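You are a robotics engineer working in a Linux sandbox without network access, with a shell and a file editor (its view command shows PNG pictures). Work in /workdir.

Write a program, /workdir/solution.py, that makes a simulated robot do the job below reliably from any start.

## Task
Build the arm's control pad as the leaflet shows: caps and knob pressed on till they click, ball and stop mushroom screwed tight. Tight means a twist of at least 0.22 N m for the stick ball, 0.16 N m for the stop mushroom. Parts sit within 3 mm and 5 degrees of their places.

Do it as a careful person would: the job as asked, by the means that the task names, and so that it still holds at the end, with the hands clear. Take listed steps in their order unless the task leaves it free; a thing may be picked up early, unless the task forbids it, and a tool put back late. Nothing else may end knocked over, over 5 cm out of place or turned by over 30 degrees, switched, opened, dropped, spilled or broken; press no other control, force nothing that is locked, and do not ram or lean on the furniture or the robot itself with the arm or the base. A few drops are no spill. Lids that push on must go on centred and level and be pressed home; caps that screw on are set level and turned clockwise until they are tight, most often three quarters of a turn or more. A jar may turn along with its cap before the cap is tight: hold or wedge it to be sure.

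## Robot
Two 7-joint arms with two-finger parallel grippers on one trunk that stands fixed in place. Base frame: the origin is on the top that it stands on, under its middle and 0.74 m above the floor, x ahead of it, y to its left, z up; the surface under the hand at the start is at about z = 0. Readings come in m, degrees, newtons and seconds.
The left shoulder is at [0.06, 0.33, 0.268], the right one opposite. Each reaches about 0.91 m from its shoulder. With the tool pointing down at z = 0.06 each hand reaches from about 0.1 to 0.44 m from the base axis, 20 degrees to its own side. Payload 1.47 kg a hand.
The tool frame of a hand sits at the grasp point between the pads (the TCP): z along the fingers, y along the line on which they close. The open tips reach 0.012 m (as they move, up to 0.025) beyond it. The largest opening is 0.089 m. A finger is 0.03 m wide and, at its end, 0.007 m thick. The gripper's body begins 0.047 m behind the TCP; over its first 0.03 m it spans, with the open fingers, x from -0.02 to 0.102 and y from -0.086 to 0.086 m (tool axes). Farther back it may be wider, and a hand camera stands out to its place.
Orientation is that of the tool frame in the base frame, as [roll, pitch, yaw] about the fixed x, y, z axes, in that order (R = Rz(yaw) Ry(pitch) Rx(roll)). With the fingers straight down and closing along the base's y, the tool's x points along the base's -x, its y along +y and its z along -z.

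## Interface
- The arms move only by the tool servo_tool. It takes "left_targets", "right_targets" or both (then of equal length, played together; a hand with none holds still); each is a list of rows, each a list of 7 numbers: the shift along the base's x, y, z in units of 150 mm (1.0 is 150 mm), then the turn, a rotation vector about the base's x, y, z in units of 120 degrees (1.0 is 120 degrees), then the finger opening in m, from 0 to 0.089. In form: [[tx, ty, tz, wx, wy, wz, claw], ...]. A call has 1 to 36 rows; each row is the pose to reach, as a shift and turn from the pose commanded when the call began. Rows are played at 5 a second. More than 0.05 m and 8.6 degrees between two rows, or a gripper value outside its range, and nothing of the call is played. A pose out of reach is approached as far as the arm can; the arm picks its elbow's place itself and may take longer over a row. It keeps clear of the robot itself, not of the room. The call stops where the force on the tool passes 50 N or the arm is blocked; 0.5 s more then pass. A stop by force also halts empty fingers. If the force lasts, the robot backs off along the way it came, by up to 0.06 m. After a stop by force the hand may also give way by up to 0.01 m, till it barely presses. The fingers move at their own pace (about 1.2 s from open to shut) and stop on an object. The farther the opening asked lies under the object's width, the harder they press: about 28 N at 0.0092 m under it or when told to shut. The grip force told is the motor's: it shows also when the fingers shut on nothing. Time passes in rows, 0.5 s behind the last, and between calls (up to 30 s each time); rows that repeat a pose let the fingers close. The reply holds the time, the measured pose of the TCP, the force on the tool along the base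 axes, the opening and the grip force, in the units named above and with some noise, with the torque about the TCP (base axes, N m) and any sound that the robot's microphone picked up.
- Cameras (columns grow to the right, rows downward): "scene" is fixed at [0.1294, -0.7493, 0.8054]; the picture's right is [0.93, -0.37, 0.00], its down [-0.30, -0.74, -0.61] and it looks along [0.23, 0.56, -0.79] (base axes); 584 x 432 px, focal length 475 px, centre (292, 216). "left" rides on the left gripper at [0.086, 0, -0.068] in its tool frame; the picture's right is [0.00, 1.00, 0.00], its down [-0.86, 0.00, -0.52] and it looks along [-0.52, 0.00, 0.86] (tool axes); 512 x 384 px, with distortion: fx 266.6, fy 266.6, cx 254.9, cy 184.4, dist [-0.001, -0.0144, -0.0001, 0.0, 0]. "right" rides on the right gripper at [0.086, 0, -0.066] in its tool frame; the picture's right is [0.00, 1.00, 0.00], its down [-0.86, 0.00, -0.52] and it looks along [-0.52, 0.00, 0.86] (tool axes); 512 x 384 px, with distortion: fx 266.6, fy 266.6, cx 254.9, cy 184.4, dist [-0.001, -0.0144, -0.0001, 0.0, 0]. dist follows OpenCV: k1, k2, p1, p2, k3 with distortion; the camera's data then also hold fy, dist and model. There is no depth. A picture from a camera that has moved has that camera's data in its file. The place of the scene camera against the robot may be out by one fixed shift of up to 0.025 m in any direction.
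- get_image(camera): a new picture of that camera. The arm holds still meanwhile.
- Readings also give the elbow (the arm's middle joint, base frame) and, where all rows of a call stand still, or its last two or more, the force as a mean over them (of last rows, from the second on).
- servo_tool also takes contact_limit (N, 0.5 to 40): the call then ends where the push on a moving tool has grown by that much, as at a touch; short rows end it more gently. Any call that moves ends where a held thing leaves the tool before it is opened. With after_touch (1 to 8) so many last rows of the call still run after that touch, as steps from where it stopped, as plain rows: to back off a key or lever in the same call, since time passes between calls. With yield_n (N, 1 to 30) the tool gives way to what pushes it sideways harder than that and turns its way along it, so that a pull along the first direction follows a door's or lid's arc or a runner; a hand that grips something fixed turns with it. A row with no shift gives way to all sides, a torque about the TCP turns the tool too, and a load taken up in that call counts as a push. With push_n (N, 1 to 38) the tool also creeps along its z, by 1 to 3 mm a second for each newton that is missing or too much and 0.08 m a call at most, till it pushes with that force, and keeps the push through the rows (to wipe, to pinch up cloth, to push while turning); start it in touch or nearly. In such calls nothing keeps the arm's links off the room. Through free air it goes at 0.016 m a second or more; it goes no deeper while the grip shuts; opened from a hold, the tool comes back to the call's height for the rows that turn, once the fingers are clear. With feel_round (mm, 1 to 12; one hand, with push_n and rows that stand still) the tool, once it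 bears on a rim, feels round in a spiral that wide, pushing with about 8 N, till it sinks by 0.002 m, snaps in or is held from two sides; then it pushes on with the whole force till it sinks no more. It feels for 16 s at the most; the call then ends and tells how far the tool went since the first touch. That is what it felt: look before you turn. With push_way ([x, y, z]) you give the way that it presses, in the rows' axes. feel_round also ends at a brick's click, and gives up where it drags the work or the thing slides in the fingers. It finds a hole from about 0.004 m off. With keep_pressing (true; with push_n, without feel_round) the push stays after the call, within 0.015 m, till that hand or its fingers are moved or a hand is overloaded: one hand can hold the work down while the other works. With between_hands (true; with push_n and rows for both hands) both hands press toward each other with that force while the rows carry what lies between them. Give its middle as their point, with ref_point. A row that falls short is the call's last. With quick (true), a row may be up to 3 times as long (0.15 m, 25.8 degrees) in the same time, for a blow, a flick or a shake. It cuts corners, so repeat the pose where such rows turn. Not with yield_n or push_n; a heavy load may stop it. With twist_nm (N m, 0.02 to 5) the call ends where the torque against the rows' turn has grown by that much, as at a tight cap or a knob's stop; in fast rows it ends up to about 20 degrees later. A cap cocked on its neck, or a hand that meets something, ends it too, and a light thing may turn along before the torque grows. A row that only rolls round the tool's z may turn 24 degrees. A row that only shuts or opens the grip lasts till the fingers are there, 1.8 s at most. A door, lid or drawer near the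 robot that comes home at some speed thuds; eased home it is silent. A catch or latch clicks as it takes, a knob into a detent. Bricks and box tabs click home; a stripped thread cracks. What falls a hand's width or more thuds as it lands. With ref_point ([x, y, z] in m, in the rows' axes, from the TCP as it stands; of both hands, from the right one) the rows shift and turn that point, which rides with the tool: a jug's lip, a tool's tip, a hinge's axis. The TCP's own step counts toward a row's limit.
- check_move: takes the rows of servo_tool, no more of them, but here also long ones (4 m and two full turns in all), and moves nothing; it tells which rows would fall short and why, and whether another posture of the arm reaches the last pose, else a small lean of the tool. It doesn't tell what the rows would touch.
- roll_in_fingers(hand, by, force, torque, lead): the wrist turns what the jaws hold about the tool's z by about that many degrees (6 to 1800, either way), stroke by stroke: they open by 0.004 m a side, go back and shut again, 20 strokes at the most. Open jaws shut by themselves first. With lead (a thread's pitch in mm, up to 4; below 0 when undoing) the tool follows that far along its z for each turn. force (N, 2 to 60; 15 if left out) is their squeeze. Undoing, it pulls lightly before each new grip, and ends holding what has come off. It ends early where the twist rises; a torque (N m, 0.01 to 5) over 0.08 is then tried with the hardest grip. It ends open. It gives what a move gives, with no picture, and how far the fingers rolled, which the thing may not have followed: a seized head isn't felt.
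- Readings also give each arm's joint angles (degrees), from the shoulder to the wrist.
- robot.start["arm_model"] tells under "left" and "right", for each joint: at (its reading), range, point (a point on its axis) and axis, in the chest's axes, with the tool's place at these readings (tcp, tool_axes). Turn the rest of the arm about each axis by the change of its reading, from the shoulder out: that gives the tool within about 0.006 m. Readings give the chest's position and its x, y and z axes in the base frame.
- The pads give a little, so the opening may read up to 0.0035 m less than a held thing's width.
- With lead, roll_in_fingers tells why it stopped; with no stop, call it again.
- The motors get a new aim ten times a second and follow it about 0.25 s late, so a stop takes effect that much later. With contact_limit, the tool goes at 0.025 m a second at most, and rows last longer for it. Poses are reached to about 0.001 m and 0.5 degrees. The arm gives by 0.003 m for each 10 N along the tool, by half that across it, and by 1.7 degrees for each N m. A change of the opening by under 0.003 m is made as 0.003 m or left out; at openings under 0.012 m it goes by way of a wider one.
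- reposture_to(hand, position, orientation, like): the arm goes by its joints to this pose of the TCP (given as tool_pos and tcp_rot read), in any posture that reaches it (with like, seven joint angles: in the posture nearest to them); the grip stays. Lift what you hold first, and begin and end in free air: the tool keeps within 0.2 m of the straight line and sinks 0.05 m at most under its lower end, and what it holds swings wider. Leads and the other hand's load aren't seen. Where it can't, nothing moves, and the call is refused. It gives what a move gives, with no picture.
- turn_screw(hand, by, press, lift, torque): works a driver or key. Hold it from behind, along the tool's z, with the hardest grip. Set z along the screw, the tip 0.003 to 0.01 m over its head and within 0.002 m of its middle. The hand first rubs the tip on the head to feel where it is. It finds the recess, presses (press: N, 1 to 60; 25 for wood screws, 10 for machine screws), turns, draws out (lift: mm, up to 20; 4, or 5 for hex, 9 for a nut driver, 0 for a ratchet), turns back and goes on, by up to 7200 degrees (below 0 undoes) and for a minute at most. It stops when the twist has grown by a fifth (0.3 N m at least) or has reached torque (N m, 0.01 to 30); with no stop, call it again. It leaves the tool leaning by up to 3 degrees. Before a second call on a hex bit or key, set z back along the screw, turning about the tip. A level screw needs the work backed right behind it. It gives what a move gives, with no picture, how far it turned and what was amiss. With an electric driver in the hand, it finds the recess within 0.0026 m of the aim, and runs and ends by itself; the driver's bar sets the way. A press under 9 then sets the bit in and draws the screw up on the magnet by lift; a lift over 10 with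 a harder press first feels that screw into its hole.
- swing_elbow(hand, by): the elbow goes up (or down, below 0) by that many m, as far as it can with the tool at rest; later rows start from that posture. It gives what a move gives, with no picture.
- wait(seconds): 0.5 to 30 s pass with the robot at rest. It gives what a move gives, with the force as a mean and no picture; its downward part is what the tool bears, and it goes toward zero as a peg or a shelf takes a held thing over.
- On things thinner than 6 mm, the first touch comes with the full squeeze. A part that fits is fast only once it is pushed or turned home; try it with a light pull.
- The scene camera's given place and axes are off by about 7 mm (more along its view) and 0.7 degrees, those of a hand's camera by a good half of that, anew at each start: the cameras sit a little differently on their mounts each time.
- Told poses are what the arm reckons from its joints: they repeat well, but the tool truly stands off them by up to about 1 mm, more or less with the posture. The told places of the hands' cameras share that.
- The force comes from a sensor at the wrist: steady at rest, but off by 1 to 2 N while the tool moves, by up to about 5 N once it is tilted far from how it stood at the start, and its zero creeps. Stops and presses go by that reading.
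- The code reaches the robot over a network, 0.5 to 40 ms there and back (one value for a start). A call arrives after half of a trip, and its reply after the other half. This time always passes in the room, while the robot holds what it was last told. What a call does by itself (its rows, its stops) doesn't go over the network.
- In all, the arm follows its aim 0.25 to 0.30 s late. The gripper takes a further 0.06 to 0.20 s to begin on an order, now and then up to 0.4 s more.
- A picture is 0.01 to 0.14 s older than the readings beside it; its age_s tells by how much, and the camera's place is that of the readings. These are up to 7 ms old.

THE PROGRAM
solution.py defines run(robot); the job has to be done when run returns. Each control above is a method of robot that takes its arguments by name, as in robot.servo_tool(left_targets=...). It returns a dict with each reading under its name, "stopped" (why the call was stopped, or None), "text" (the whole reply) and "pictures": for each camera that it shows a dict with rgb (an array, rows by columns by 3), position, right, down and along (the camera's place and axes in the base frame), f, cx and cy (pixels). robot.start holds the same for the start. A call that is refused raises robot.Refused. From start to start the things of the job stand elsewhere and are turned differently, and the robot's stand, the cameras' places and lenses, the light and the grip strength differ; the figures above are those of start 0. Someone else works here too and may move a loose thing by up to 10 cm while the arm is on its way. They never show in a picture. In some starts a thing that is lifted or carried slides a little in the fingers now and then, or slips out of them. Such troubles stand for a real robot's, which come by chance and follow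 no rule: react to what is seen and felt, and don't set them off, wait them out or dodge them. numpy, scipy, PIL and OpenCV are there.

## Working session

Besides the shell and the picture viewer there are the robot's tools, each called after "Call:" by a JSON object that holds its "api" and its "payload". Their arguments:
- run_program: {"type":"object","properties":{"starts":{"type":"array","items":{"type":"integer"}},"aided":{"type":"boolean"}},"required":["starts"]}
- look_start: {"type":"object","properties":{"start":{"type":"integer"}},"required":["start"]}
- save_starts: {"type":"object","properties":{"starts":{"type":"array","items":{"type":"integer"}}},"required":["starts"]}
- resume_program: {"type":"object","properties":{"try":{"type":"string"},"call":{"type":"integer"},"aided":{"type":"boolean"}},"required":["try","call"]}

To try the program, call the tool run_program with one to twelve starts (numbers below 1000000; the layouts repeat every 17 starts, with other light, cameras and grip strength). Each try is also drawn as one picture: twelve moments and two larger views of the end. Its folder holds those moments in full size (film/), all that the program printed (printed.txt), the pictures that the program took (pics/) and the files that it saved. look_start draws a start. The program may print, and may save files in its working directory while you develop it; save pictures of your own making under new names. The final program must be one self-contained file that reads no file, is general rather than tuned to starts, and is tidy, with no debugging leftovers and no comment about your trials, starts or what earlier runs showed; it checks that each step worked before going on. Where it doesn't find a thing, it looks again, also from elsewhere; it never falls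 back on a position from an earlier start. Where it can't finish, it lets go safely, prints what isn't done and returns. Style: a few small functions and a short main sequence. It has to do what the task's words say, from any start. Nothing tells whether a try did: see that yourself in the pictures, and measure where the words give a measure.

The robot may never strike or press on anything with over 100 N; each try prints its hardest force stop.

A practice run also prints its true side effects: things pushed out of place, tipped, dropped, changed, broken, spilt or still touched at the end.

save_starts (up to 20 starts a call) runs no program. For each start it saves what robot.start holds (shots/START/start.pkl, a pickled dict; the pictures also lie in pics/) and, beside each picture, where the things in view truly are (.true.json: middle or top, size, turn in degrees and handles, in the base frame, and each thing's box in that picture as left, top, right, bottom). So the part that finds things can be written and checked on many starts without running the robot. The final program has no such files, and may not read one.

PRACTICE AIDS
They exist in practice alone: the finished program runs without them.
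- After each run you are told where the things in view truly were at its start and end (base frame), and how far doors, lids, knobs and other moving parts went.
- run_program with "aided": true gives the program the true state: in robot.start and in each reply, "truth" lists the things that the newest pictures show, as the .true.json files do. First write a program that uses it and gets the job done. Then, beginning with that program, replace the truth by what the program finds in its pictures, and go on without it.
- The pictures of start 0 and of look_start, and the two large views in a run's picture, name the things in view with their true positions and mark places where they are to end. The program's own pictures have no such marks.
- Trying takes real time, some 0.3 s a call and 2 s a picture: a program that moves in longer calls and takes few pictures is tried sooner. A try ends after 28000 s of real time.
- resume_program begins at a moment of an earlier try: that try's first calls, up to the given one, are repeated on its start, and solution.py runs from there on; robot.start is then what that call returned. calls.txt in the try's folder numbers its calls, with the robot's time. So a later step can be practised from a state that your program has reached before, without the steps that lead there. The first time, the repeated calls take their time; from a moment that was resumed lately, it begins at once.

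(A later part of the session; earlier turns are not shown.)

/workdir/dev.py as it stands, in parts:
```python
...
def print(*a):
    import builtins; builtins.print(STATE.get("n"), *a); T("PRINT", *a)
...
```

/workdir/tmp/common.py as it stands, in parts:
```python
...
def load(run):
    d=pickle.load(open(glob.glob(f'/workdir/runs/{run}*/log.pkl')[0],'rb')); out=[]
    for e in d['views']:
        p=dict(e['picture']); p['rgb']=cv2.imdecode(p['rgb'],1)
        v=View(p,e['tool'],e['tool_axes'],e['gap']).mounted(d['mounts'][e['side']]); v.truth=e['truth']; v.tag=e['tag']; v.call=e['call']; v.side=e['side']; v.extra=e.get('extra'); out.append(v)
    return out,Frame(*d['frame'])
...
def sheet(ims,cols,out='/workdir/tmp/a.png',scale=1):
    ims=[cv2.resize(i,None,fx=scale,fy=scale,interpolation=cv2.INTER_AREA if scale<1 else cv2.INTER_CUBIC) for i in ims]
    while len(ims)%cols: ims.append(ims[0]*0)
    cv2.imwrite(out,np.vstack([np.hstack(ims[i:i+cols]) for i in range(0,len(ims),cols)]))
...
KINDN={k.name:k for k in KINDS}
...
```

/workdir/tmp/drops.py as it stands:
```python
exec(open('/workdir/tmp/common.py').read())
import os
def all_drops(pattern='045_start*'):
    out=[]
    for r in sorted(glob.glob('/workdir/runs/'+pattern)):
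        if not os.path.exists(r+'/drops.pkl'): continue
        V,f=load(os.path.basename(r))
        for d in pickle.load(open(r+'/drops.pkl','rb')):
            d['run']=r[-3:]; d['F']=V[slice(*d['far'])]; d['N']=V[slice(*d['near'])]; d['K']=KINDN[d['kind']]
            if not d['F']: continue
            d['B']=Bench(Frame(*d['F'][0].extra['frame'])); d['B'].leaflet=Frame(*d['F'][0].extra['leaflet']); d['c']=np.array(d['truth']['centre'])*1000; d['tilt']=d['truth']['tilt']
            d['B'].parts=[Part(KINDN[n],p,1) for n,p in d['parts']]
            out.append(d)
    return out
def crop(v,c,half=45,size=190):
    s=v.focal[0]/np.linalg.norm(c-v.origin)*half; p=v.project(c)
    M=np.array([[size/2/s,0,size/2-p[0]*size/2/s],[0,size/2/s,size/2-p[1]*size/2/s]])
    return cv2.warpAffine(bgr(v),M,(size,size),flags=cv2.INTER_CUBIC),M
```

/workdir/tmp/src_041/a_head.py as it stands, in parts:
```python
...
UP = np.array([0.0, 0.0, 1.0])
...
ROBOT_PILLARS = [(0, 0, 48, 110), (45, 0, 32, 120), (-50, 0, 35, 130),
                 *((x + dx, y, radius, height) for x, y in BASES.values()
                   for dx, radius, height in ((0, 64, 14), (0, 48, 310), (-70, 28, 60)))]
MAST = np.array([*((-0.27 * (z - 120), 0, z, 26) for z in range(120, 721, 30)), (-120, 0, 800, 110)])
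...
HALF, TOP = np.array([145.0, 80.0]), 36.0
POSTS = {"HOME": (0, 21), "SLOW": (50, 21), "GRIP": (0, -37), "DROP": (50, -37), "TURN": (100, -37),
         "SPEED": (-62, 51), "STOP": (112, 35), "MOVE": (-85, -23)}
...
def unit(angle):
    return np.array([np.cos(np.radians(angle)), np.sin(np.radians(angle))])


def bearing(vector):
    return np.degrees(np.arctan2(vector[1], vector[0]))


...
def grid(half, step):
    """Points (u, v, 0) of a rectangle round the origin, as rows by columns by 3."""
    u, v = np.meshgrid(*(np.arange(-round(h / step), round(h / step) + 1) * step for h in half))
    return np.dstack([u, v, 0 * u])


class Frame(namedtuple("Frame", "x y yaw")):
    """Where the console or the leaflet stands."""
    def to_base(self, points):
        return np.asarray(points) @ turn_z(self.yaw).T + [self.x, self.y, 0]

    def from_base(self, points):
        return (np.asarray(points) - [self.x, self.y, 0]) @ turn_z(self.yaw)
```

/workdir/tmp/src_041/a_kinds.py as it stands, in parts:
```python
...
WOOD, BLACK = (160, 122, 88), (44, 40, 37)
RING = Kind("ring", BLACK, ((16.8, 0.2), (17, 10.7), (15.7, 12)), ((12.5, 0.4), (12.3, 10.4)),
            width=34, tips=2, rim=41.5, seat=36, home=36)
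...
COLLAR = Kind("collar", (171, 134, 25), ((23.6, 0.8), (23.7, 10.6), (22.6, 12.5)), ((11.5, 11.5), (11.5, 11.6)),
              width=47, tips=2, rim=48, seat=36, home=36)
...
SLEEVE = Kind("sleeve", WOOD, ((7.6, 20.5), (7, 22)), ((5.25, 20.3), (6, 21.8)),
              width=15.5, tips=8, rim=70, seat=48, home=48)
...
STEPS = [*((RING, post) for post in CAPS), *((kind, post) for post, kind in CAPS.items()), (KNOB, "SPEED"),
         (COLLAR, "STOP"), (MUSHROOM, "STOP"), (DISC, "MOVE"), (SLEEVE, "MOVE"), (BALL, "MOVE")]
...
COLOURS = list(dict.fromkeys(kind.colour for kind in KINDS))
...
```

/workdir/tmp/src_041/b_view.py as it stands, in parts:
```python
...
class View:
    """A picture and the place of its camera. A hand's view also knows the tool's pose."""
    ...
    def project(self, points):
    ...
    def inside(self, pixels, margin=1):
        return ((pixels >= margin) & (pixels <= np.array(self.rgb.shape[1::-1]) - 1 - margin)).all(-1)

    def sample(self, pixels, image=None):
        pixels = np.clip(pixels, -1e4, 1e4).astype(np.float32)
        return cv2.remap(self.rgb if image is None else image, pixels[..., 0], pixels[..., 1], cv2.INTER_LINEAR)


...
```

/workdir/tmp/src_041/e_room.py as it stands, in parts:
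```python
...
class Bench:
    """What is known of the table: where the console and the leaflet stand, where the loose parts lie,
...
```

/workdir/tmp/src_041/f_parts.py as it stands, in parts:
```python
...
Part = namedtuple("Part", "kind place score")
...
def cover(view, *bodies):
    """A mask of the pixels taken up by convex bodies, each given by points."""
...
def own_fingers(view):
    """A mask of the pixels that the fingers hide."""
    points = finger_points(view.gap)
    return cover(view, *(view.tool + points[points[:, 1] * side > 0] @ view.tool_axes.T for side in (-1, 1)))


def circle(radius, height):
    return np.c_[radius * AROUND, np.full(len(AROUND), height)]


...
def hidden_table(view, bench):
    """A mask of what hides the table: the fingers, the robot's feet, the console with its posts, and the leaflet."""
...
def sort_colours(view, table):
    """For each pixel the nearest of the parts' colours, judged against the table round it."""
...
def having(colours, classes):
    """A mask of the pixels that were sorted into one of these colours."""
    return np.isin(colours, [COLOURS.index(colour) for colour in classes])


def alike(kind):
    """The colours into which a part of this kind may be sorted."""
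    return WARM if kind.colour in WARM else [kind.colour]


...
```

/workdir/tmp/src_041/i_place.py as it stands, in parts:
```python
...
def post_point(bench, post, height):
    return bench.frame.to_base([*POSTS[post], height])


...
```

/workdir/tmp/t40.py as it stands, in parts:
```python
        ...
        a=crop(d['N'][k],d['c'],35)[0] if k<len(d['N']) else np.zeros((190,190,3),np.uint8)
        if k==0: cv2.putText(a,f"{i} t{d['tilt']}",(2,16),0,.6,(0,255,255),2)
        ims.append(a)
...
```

```bash
cd /workdir && export OMP_NUM_THREADS=1; cat > tmp/p1.py <<'EOF'
GREY = (135, 148, 144)
COLOURS.append(GREY)
_looks = looks
def looks(colour): return _looks(WOOD if colour == GREY else colour)
BARE = {"SPEED": [(6, 51)], "STOP": [(11.5, 48), (4, 60)], "MOVE": [(5, 80)]}
def solids(bench):
    out = [(BLACK if radius > 10 else None, (*post_point(bench, post, 0)[:2], radius, height)) for post in POSTS for radius, height in BARE.get(post, [(12, 42), (4, 52)])]
    out += [(kind.colour, (*post_point(bench, post, 0)[:2], kind.radius, kind.home + kind.height)) for kind, post in bench.fitted]
    return out + [(part.kind.colour, (*part.place, part.kind.radius, part.kind.height)) for part in bench.parts]
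def pillar(x, y, radius, height):
    return np.vstack([circle(radius, z) for z in np.linspace(0 if height < TOP or radius > 25 else TOP, height, 5)]) + [x, y, 0]
def hidden_room(view, bench):
    leaflet = bench.leaflet.to_base([(u, 0.73 * z, z) for u in range(-210, 211, 20) for z in range(0, 271, 15)])
    mast = np.vstack([circle(radius, z) + [x, y, 0] for x, y, z, radius in MAST[:-1]])
    beyond = 1 - cover(view, bench.frame.to_base(grid((560, 360), 20.0).reshape(-1, 3)))
    return np.max([beyond, own_fingers(view), cover(view, leaflet, mast, *(pillar(*p) for p in ROBOT_PILLARS))], axis=0)
def evidence(view, bench, kind):
    colours = sort_colours(view, hidden_table(view, bench) < 0.5)
    same = cover(view, *(pillar(*shape) for colour, shape in solids(bench) if colour in alike(kind)))
    signs = np.select([having(colours, alike(kind)), having(colours, [WOOD, GREY])], [1, -1], -0.3)
    return np.float32(signs * (1 - same) * (1 - hidden_room(view, bench)))
def strongest(sights, kind, place):
    points = grid((240, 240), 4.0) + [*place[:2], 0] + np.arange(4, 76, 4)[:, None, None, None] * UP
    votes = 0
    for view, signs in sights:
        pixels = view.project(points).reshape(len(points), -1, 2)
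        votes = votes + (view.sample(pixels, signs) * view.inside(pixels)).reshape(points.shape[:3])
    votes = gaussian_filter(votes, 1.5, mode="nearest")
    best = np.unravel_index(votes.argmax(), votes.shape)
    return points[best], votes[best]
from scipy.ndimage import gaussian_filter
AXES = [np.r_[unit(tilt)[1] * unit(way), unit(tilt)[0]] for tilt in range(0, 181, 15) for way in np.linspace(0, 360, int(24 * unit(tilt)[1]) + 1, endpoint=False)]
def shape(kind, axis, corners):
    turn = Rotation.from_euler("ZY", [bearing(axis), np.degrees(np.arccos(axis[2]))], degrees=True)
    return turn.apply(np.vstack([circle(radius, height - kind.height / 2)[::6] for radius, height in corners]))
def silhouette(view, kind, middle, axis, half):
    def filled(corners):
        pixels = view.project(middle + shape(kind, axis, corners)) - view.project(middle) + half
        return cv2.fillConvexPoly(np.zeros((2 * half + 1,) * 2, np.float32), cv2.convexHull(np.int32(pixels * 16)), 1, shift=4)
    body = filled([(kind.profile[0][0], 0), *kind.profile])
    return body - filled(kind.bore[:1]) * filled(kind.bore[1:]) if kind.bore else body
def dark(view):
    grey = cv2.GaussianBlur(view.rgb.mean(-1), (0, 0), 1.0) + 5
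    return 1 - grey / cv2.morphologyEx(grey, cv2.MORPH_CLOSE, np.ones((17, 17)))
def fit_lying(sights, bench, kind, seed, reach, step, W=0.5):
    steps = np.arange(-reach, reach + 0.01, step)
    middles = seed + np.array(list(product(steps, repeat=3)))
    floor = TOP * (abs(bench.frame.from_base(middles)[:, :2]) < HALF).all(1)
    found, prepared = [], []
    for view, signs in sights:
        scale = view.focal[0] / ((seed - view.origin) @ view.axes[:, 2])
        half = int(scale * 1.3 * (kind.radius + 6)); wide = half + int(2 * reach * scale) + 2
        patch = cv2.getRectSubPix(signs, (2 * wide + 1,) * 2, tuple(view.project(seed)))
        prepared.append((view, patch, half, view.project(middles) - view.project(seed) + wide - half, dark(view), silhouette(view, kind, seed, UP, half).sum()))
    for axis in AXES:
        score = 0
        for view, patch, half, pixels, darkness, area in prepared:
            overlap = cv2.matchTemplate(patch, silhouette(view, kind, seed, axis, half), cv2.TM_CCORR)
            score = score + view.sample(pixels[None], overlap)[0] / area
            if kind.home > TOP and kind is not SLEEVE:
                facing = np.clip(3 * (axis @ (seed - view.origin)) / np.linalg.norm(seed - view.origin) - 0.3, 0, 1)
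                socket = view.sample(view.project(middles - axis * (kind.height / 2 - 1))[None], darkness)[0]
                score = score + W * facing * (np.minimum(socket, 0.5) - 0.15)
        above = middles[:, 2] + shape(kind, axis, [(kind.profile[0][0], 0), *kind.profile])[:, 2].min() - floor
        score = score / len(sights) - np.interp(above, [-6, -0.5, 0.5, 3], [0.3, 0, 0, 0.02])
        found.append((score.max(), middles[score.argmax()], axis))
    return max(found, key=lambda each: each[0])
EOF
cat > tmp/t42.py <<'EOF'
exec(open('/workdir/tmp/drops.py').read()); exec(open('/workdir/tmp/p1.py').read())
from multiprocessing import Pool
D=all_drops()
def prep(i):
    d=D[i]; B=d['B']; B.fitted=list(STEPS[:d['done']]); B.parts=[p for p in B.parts if np.linalg.norm(p.place-d['c'][:2])>15]
    for e in D[:i]:
        if e['run']==d['run']:
            if e['c'][2]<30: B.parts.append(Part(e['K'],e['c'][:2],1))
            elif np.linalg.norm(B.frame.from_base(e['c'])[:2]-POSTS[e['post']])<6: B.fitted.append((e['K'],e['post']))
            else: B.parts.append(Part(e['K']._replace(profile=((e['K'].radius+2,0),(1,e['c'][2]+14))),e['c'][:2],1))
    return d,B,d['K']
def one(i):
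    d,B,K=prep(i); t=time.time()
    seed,vote=strongest([(v,evidence(v,B,K)) for v in d['F']],K,d['spot']); e0=np.linalg.norm(seed-d['c'])
    s=f"{i} {d['kind'][:8]} z{d['c'][2]:.0f} t{d['tilt']}: v{vote:.1f}/{len(d['F'])} e{e0:.0f}"
    if len(d['N'])<2: return s,None
    if e0>20: seed=d['c']+[4,-3,4]; s+='!!'
    S=[(v,evidence(v,B,K)) for v in d['N']]
    sc,m,a=fit_lying(S,B,K,seed,12,2); sc,m,a=fit_lying(S,B,K,m,4,0.8 if 0 else 1); tl=np.degrees(np.arccos(a[2])); e=np.linalg.norm(m-d['c'])
    if K in (RING,COLLAR,SLEEVE): bad=abs(abs(90-tl)-abs(90-d['tilt']))
    else: bad=abs(tl-d['tilt'])
    return s+f" | s{sc:.2f} e{e:.1f} t{tl:.0f}"+(' BAD' if e>3 or bad>16 else ''),(m,a)
if __name__=='__main__':
    idx=list(map(int,sys.argv[1].split(','))) if len(sys.argv)>1 else range(len(D)); t=time.time()
    with Pool(os.cpu_count()) as p: R=p.map(one,idx)
    L=[r[0] for r in R]
    for k in range(0,len(L),2): print(''.join(f'{x:66s}' for x in L[k:k+2]).rstrip())
    print(time.time()-t,os.cpu_count())
EOF
python3 tmp/t42.py
```

```text
Still running in the background as job /tmp/bash_jobs.1000/e015562c5523 (pid 10804).
numpy/_core/fromnumeric.py:3860: RuntimeWarning: Mean of empty slice.
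  return _methods._mean(a, axis=axis, dtype=dtype,
numpy/_core/_methods.py:136: RuntimeWarning: invalid value encountered in divide
  ret = um.true_divide(
<string>:730: RuntimeWarning: invalid value encountered in cast
```

```bash
nproc; python3 -c "import os;print(os.cpu_count(), len(os.sched_getaffinity(0)))"; cat /sys/fs/cgroup/cpu.max 2>/dev/null; free -g | head -2; top -bn1 | head -15
```

```text
2
2 2
               total        used        free      shared  buff/cache   available
Mem:               3           2           1           0           0           1
top - 18:23:35 up 12:10,  0 users,  load average: 2.31, 2.04, 1.47
Tasks: 76 total, 3 running, 73 sleep, 0 d-sleep, 0 stopped, 0 zombie
%Cpu(s): 85.1 us,  2.1 sy,  0.0 ni,  0.0 id,  0.0 wa,  0.0 hi,  0.0 si, 12.8 st 
MiB Mem :   3987.2 total,   1512.5 free,   2508.3 used,    180.6 buff/cache     
MiB Swap:      0.0 total,      0.0 free,      0.0 used.   1478.9 avail Mem 

  PID USER      PR  NI    VIRT    RES    SHR S  %CPU  %MEM     TIME+ COMMAND
10809 agent     20   0 2368268   1.9g  23532 R  78.8  47.7   7:48.00 python3.13
10810 agent     20   0 2368268   1.9g  23448 R  78.8  47.7   7:49.41 python3.13
  433 root      20   0   31524  18396   4372 S   4.6   0.5   8:09.98 python3.13
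    1 root      10 -10   63484  12352   9284 S   0.0   0.3   2:53.67 process_a+
    2 root      20   0       0      0      0 S   0.0   0.0   0:00.03 kthreadd
    3 root      20   0       0      0      0 S   0.0   0.0   0:00.00 pool_work+
    4 root       0 -20       0      0      0 I   0.0   0.0   0:00.00 kworker/R+
    5 root       0 -20       0      0      0 I   0.0   0.0   0:00.00 kworker/R+
```

```bash
cat /tmp/bash_jobs.1000/e015562c5523/stdout | sed 's/  */ /g'
```

```text
0 white ca z57 t26: v3.6/4 e4 | s0.70 e3.0 t75 BAD 1 purple c z10 t0: v3.6/4 e2 | s0.84 e0.7 t0
2 green ca z46 t0: v3.7/4 e2 | s0.91 e0.3 t0 3 amber ca z57 t0: v3.8/4 e5 | s0.95 e2.1 t0
4 blue cap z57 t0: v3.8/4 e2 | s0.94 e2.2 t0 5 knob z46 t0: v2.7/4 e2 | s0.71 e0.1 t0
6 collar z56 t44: v3.1/4 e33!! | s0.80 e1.4 t45 7 mushroom z66 t0: v3.9/4 e6 | s0.83 e3.0 t15 BAD
8 dust dis z42 t0: v3.9/4 e2 | s0.93 e0.9 t0 9 sleeve z47 t0: v4.0/4 e133!! | s-0.49 e20.3 t15 BAD
10 ball z52 t133: v3.4/4 e5 | s0.86 e1.3 t135 11 amber ca z10 t0: v3.6/4 e7 | s0.94 e0.5 t0
12 collar z49 t20: v3.3/4 e37!! | s0.89 e0.0 t15 13 mushroom z14 t178: v2.9/4 e11 | s0.98 e0.6 t165
14 dust dis z42 t0: v4.0/4 e10 | s0.91 e1.3 t0 15 sleeve z47 t0: v4.0/4 e181!! | s-0.04 e23.9 t150 BAD
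16 ball z52 t0: v3.8/4 e5 | s0.89 e0.9 t135 BAD 17 ring z42 t0: v1.2/4 e308!! | s0.36 e1.4 t0
18 white ca z10 t180: v2.1/4 e7 | s0.61 e3.0 t165 BAD 19 purple c z57 t0: v3.8/4 e1 | s0.95 e1.2 t0
20 green ca z57 t0: v3.8/4 e5 | s0.96 e2.2 t0 21 amber ca z51 t143: v3.5/4 e2 | s0.93 e1.4 t135
22 blue cap z46 t180: v2.9/4 e3 | s0.98 e0.6 t180 23 knob z10 t0: v2.8/4 e7 | s0.86 e3.2 t15 BAD
24 collar z42 t0: v3.3/4 e38!! | s0.91 e1.4 t0 25 mushroom z66 t0: v4.0/4 e6 | s0.86 e0.3 t0
26 dust dis z6 t0: v3.9/4 e3 | s0.77 e0.9 t0 27 ball z16 t159: v2.3/4 e11 | s0.90 e0.2 t165
28 ring z45 t12: v1.4/4 e307!! | s0.65 e1.7 t15 29 white ca z15 t90: v0.3/4 e332!! | s0.29 e0.0 t90
30 green ca z10 t180: v2.7/4 e6 | s0.80 e0.6 t180 31 amber ca z57 t0: v3.7/4 e1 | s0.85 e1.3 t30 BAD
32 blue cap z10 t180: v3.4/4 e6 | s0.87 e0.5 t180 33 knob z46 t0: v2.7/4 e3 | s0.72 e0.4 t0
34 collar z6 t180: v3.2/4 e17 | s0.96 e0.8 t180 35 dust dis z6 t180: v3.0/4 e2 | s0.85 e6.3 t15 BAD
36 sleeve z44 t90: v4.0/4 e212!! | s-0.50 e18.0 t0 BAD 37 ball z52 t132: v3.7/4 e4 | s1.09 e0.5 t135
38 ring z46 t13: v0.8/4 e8 | s0.40 e1.1 t15 39 white ca z46 t180: v1.5/4 e6 | s0.20 e7.7 t135 BAD
40 purple c z10 t180: v2.8/4 e8 | s0.98 e0.9 t180 41 amber ca z58 t49: v3.7/4 e6 | s0.87 e1.4 t45
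42 blue cap z46 t0: v3.6/4 e2 | s0.87 e1.2 t0 43 knob z56 t17: v2.8/4 e2 | s0.78 e2.0 t15
44 collar z42 t0: v3.3/4 e38!! | s0.93 e1.0 t0 45 mushroom z14 t180: v2.4/4 e13 | s0.74 e0.5 t165
46 dust dis z6 t0: v3.8/4 e4 | s0.83 e1.3 t0 47 sleeve z11 t0: v4.0/4 e135!! | s1.78 e25.5 t90 BAD
48 ball z52 t159: v2.9/4 e5 | s0.95 e0.8 t150 49 amber ca z57 t27: v3.7/4 e2 | s0.90 e1.3 t15
50 blue cap z10 t0: v2.9/4 e7 | s0.66 e5.2 t90 BAD 51 knob z11 t90: v2.6/4 e8 | s0.93 e0.5 t90
52 collar z6 t180: v2.8/4 e16 | s0.97 e1.4 t180 53 dust dis z6 t0: v3.4/4 e7 | s0.74 e0.9 t0
54 sleeve z47 t0: v4.0/4 e89!! | s1.73 e30.1 t90 BAD 55 ball z-723 t108: v0.0/4 e1142!! | s-0.30 e25.5 t0 BAD
56 ring z42 t0: v0.3/4 e243!! | s0.35 e1.0 t0 57 ring z42 t0: v0.1/4 e238!! | s0.29 e1.0 t0
58 white ca z51 t138: v1.9/4 e9 | s0.15 e13.5 t135 BAD 59 purple c z57 t0: v3.7/4 e1 | s0.92 e1.3 t0
60 green ca z57 t0: v3.8/4 e5 | s0.97 e3.1 t0 BAD 61 knob z11 t90: v3.0/4 e3 | s0.95 e0.5 t90
62 collar z6 t180: v3.0/4 e16 | s0.99 e0.5 t180 63 mushroom z17 t56: v3.3/4 e11 | s0.75 e1.5 t60
64 dust dis z42 t0: v4.0/4 e6 | s0.87 e0.3 t0 65 sleeve z47 t0: v4.0/4 e138!! | s-0.56 e20.3 t15 BAD
66 mushroom z17 t56: v2.9/4 e15 | s0.61 e1.0 t60 67 dust dis z6 t0: v3.9/4 e3 | s0.79 e0.8 t0
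68 sleeve z47 t0: v4.0/4 e135!! | s-0.58 e20.2 t15 BAD 69 mushroom z66 t0: v4.0/4 e2 | s0.85 e1.0 t15
70 dust dis z6 t0: v3.8/4 e4 | s0.81 e0.7 t0 71 sleeve z47 t0: v4.0/4 e132!! | s-0.53 e20.2 t15 BAD
72 ball z52 t132: v3.8/4 e3 | s1.05 e1.2 t135 73 ring z42 t0: v0.6/4 e340!! | s0.33 e1.0 t0
74 ring z45 t12: v0.4/4 e9 | s0.33 e1.2 t15 75 white ca z46 t0: v3.4/4 e6 | s0.68 e5.0 t75 BAD
76 purple c z46 t180: v3.5/4 e3 | s0.97 e0.3 t180 77 collar z42 t0: v3.4/4 e38!! | s0.88 e1.0 t0
78 mushroom z55 t145: v3.9/4 e3 | s0.99 e1.6 t150 79 dust dis z6 t0: v2.9/4 e6 | s0.75 e0.9 t0
80 sleeve z47 t0: v4.0/4 e167!! | s-0.21 e22.3 t15 BAD 81 ball z16 t0: v0.6/4 e10 | s0.71 e0.3 t135 BAD
729.5408923625946 2
```

```bash
cd /workdir && export OMP_NUM_THREADS=1; cat > tmp/mkset.py <<'EOF'
exec(open('/workdir/tmp/drops.py').read())
D=all_drops(sys.argv[1]); os.makedirs('tmp/set',exist_ok=True); n0=int(sys.argv[2])
for i,d in enumerate(D):
    B=d['B']; fitted=[(k.name,p) for k,p in STEPS[:d['done']]]; parts=[(p.kind.name,p.place,None) for p in B.parts if np.linalg.norm(p.place-d['c'][:2])>15]
    for e in D[:i]:
        if e['run']==d['run']:
            if e['c'][2]<30: parts=[p for p in parts if np.linalg.norm(p[1]-e['c'][:2])>15]+[(e['kind'],e['c'][:2],None)]
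            elif np.linalg.norm(B.frame.from_base(e['c'])[:2]-POSTS[e['post']])<6: fitted.append((e['kind'],e['post']))
            else: parts.append((e['kind'],e['c'][:2],e['c'][2]+14))
    def pk(v): return {k:(x.astype(np.uint8) if k=='rgb' else x) for k,x in v.__dict__.items() if k not in('truth','extra')}
    pickle.dump(dict(kind=d['kind'],post=d['post'],c=d['c'],tilt=d['tilt'],spot=d['spot'],frame=tuple(B.frame),leaflet=tuple(B.leaflet),fitted=fitted,parts=parts,F=list(map(pk,d['F'])),N=list(map(pk,d['N']))),open(f'tmp/set/{n0+i}.pkl','wb'))
EOF
python3 tmp/mkset.py '045_start*' 0; cat > tmp/case.py <<'EOF'
exec(open('/workdir/tmp/drops.py').read())
def case(i):
    d=pickle.load(open(f'/workdir/tmp/set/{i}.pkl','rb')); B=Bench(Frame(*d['frame'])); B.leaflet=Frame(*d['leaflet']); B.fitted=[(KINDN[k],p) for k,p in d['fitted']]
    B.parts=[Part(KINDN[k] if h is None else KINDN[k]._replace(profile=((KINDN[k].radius+2,0),(1,h))),p,1) for k,p,h in d['parts']]
    for key in 'FN':
        vs=[]
        for e in d[key]:
            v=View.__new__(View); v.__dict__.update(e); v.rgb=v.rgb.astype(np.float32); vs.append(v)
        d[key]=vs
    return d,B,KINDN[d['kind']]
EOF
cat > tmp/t43.py <<'EOF'
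exec(open('/workdir/tmp/case.py').read()); exec(open('/workdir/tmp/p1.py').read())
ims=[]
for i in map(int,sys.argv[1].split(',')):
    d,B,K=case(i)
    for v in d['N'][:2]+d['F'][:2]:
        a,M=crop(v,d['c'],45); cv2.putText(a,f"{i} t{d['tilt']}",(2,16),0,.6,(0,255,255),2)
        e=cv2.warpAffine(evidence(v,B,K),M,(190,190)); ims+=[a,np.dstack([np.uint8(127+127*e)]*3)]
sheet(ims,8,scale=0.85)
EOF
python3 tmp/t43.py 39,58,29,50,81,28,9,36
```

```text
(no output)
```

View /workdir/tmp/a.png

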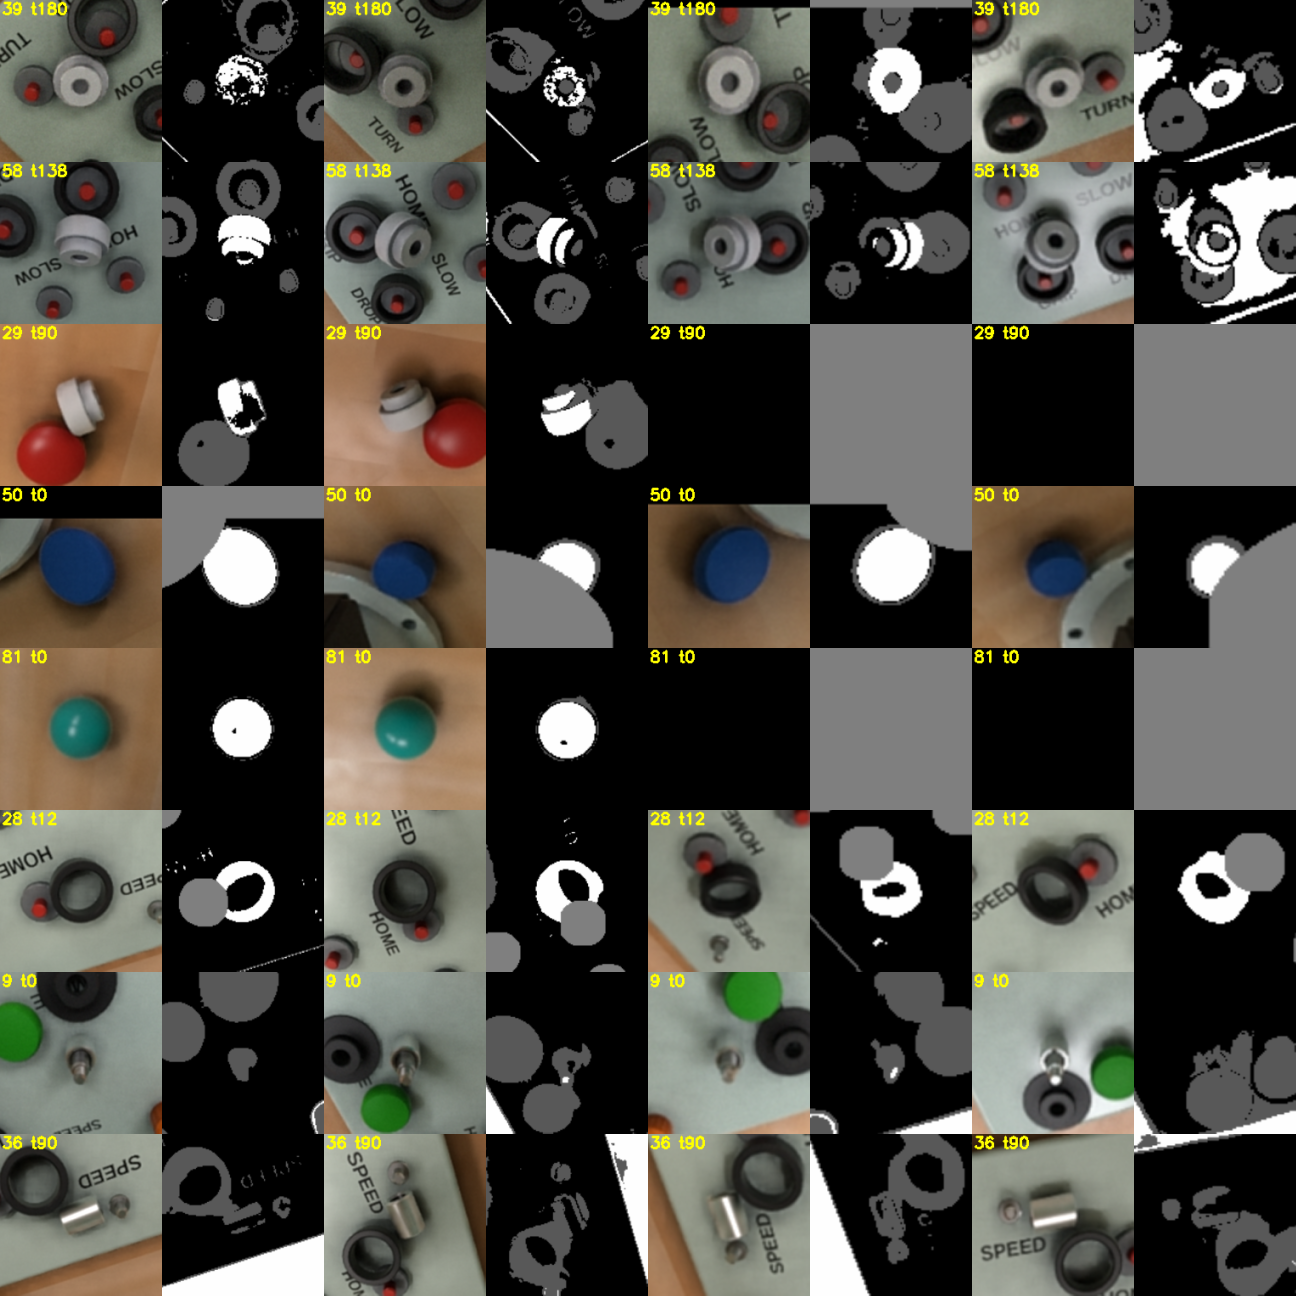

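```bash
cd /workdir && export OMP_NUM_THREADS=1; python3 - <<'EOF'
s=open('tmp/p1.py').read()
open('tmp/p2.py','w').write(s[:s.index('def evidence')]+'''
P = dict(edge=1.0, bias=0.25, tau=6.0, dark=1.0, dbias=0.12, other=-0.2, floatp=0.03, blur=0.7)
def evidence(view, bench, kind):
    table = hidden_table(view, bench) < 0.5
    colours = sort_colours(view, table) if table.mean() > 0.01 else np.zeros(table.shape)
    same = cover(view, *(pillar(*shape) for colour, shape in solids(bench) if colour in alike(kind)))
    signs = np.select([having(colours, alike(kind)), having(colours, [WOOD, GREY])], [1, -1], P["other"]) * (kind is not SLEEVE)
    shown = (1 - same) * (1 - hidden_room(view, bench))
    return np.float32(np.dstack([signs * shown, shown]))
def directions(step):
    return [(tilt, way) for tilt in range(0, 181, step) for way in np.linspace(0, 360, int(360 / step * unit(tilt)[1]) + 1, endpoint=False)]
@lru_cache(None)
def rims(kind, tilt, way):
    turn = Rotation.from_euler("ZY", [way, tilt], degrees=True)
    hole = kind.bore[0][0] if kind.bore else 3.5
    corners = [(kind.profile[0][0], 0), *kind.profile, (hole, 0), (hole * bool(kind.bore), kind.height)]
    return np.array([turn.apply(circle(radius, height - kind.height / 2)[::8]) for radius, height in corners])
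def grain(image, tau):
    image = cv2.GaussianBlur(np.float32(image), (0, 0), 0.8).reshape(*image.shape[:2], -1)
    dy, dx = np.gradient(image, axis=(0, 1))
    turned = ((dx + 1j * dy) ** 2).sum(-1)
    turned /= abs(turned) + tau ** 2
    return turned.real, turned.imag, abs(turned)
def sketch(circles, basis, far, half, step):
    local = circles @ basis
    flat = np.int32(16 * (local[..., :2] / (1 + local[..., 2:] / far) / step + half))
    under = local[0, :, 2].mean() < 0
    image, hole = np.zeros((2, 2 * half + 1, 2 * half + 1), np.uint8)
    cv2.fillConvexPoly(image, cv2.convexHull(flat.reshape(-1, 2)), 100, cv2.LINE_AA, 4)
    body = image / 100
    cv2.fillConvexPoly(image, flat[0 if under else -3], 130, cv2.LINE_AA, 4)
    if np.ptp(flat[-2 if under else -1], axis=0).any(): cv2.fillConvexPoly(hole, flat[-2 if under else -1], 100, cv2.LINE_AA, 4)
    return np.float32(np.dstack([body - hole / 100, *grain(image * (1 - hole / 100), 10), hole / 100]))
def match(sights, bench, kind, seed, lies, reach, step):
    middles = seed + np.array(list(product(*(np.arange(-each, each + 0.01, 1.6 * step) for each in reach)))) if 0 else seed + np.stack(np.meshgrid(*(np.arange(-each, each + 0.01, 1.5 * step) for each in reach)), -1).reshape(-1, 3)
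    floor = TOP * (abs(bench.frame.from_base(middles)[:, :2]) < HALF).all(1)
    half, slack = int((np.hypot(kind.radius, kind.height / 2) + 2) / step), int(np.linalg.norm(reach) / step)
    pieces = []
    for view, signs in sights:
        far = np.linalg.norm(seed - view.origin)
        basis = Rotation.align_vectors([seed - view.origin], [UP])[0].as_matrix()
        pixels = view.project(seed + grid([(half + slack) * step] * 2, step) @ basis.T)
        colour, shown = view.sample(pixels, signs).transpose(2, 0, 1)
        if shown.mean() < 0.05: continue
        rgb = view.sample(pixels); grey = rgb.mean(-1)
        dark = np.clip(1 - (grey + 5) / (cv2.medianBlur(np.uint8(grey), int(16 / step) | 1) + 5.0), -0.1, 0.5) - P["dbias"]
        c, s, _ = grain(1.6 * rgb - grey[..., None], P["tau"] * step * (np.median(view.rgb[::8, ::8]) / 110))
        we = P["edge"] * step / (14 * kind.radius)
        layers = [colour * step ** 2 / (np.pi * kind.radius ** 2), we * c * shown, we * s * shown, -P["bias"] * we * shown, P["dark"] * dark * shown * step ** 2 / 38 * (not kind.bore)]
        local = (middles - seed) @ basis
        pieces.append((np.float32(np.dstack(layers)), basis, far, np.float32(local[:, :2] / (1 + local[:, 2:] / far) / step + slack)))
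    found = [(0, seed, (0, 0))]
    for lie in lies if len(pieces) > 1 else ():
        circles, score = rims(kind, *lie), 0
        for layers, basis, far, at in pieces:
            t = sketch(circles, basis, far, half, step)
            fits = cv2.matchTemplate(layers[..., :4].copy(), t[..., :4].copy(), cv2.TM_CCORR) + cv2.matchTemplate(layers[..., 4].copy(), t[..., 4].copy(), cv2.TM_CCORR)
            score = score + cv2.remap(fits, at[None], None, cv2.INTER_LINEAR)[0]
        score = score / len(sights) - np.interp(middles[:, 2] + circles[..., 2].min() - floor, [-6, -0.5, 0.5, 3], [0.5, 0, 0, P["floatp"]])
        found.append((score.max(), middles[score.argmax()], lie))
    return max(found, key=lambda each: each[0])
def close_fit(S, B, K, seed):
    sc, m, lie = match(S, B, K, seed, directions(30), (10, 10, 10), 1.2)
    return match(S, B, K, m, directions(15), (4, 4, 5), 0.7)
''')
EOF
cat > tmp/t44.py <<'EOF'
exec(open('/workdir/tmp/case.py').read()); exec(open('/workdir/tmp/p2.py').read())
from multiprocessing import Pool
cv2.setNumThreads(1)
for a in sys.argv[2:]: k,x=a.split('='); P[k]=float(x)
def one(i):
    d,B,K=case(i); t=time.time()
    if len(d['N'])<2 or d['c'][2]<0: return ''
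    sc,m,(tl,_)=close_fit([(v,evidence(v,B,K)) for v in d['N']],B,K,d['c']+[4,-3,4]); e=np.linalg.norm(m-d['c'])
    bad=abs(abs(90-tl)-abs(90-d['tilt'])) if K in (RING,COLLAR,SLEEVE) else abs(tl-d['tilt'])
    return f"{i} {d['kind'][:6]} t{d['tilt']}>{tl:.0f} s{sc:.2f} e{e:.1f}"+(' BAD' if e>3.5 or bad>16 else '')
if __name__=='__main__':
    idx=eval(sys.argv[1]); t=time.time()
    with Pool(2) as p: R=p.map(one,idx,1)
    print('; '.join(R)); print(sum('BAD' in r for r in R),'bad',round(time.time()-t))
EOF
timeout 550 python3 tmp/t44.py "[0,7,9,13,15,16,18,23,27,28,29,31,35,36,38,39,47,50,51,54,58,63,75,81,80,10,43,22,26,12]"
```

```text
0 white  t26>30 s1.44 e1.0; 7 mushro t0>15 s1.84 e1.0; 9 sleeve t0>15 s0.21 e3.0; 13 mushro t178>180 s2.28 e0.8; 15 sleeve t0>180 s0.74 e1.6; 16 ball t0>0 s1.66 e0.5; 18 white  t180>180 s2.24 e0.8; 23 knob t0>0 s1.96 e1.2; 27 ball t159>165 s2.04 e1.2; 28 ring t12>15 s1.09 e1.1; 29 white  t90>90 s0.90 e0.6; 31 amber  t0>0 s2.21 e1.3; 35 dust d t180>180 s2.08 e0.6; 36 sleeve t90>90 s0.40 e3.3; 38 ring t13>15 s0.99 e1.0; 39 white  t180>180 s1.33 e0.6; 47 sleeve t0>165 s1.24 e2.9; 50 blue c t0>15 s1.53 e1.8; 51 knob t90>90 s2.13 e1.0; 54 sleeve t0>180 s0.89 e2.1; 58 white  t138>135 s0.85 e1.1; 63 mushro t56>60 s1.47 e1.7; 75 white  t0>0 s1.50 e0.6; 81 ball t0>0 s1.63 e0.8; 80 sleeve t0>180 s0.93 e1.7; 10 ball t133>135 s1.58 e0.8; 43 knob t17>15 s2.36 e1.1; 22 blue c t180>180 s2.73 e0.8; 26 dust d t0>0 s1.63 e1.5; 12 collar t20>15 s2.35 e0.8
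0 bad 295
```

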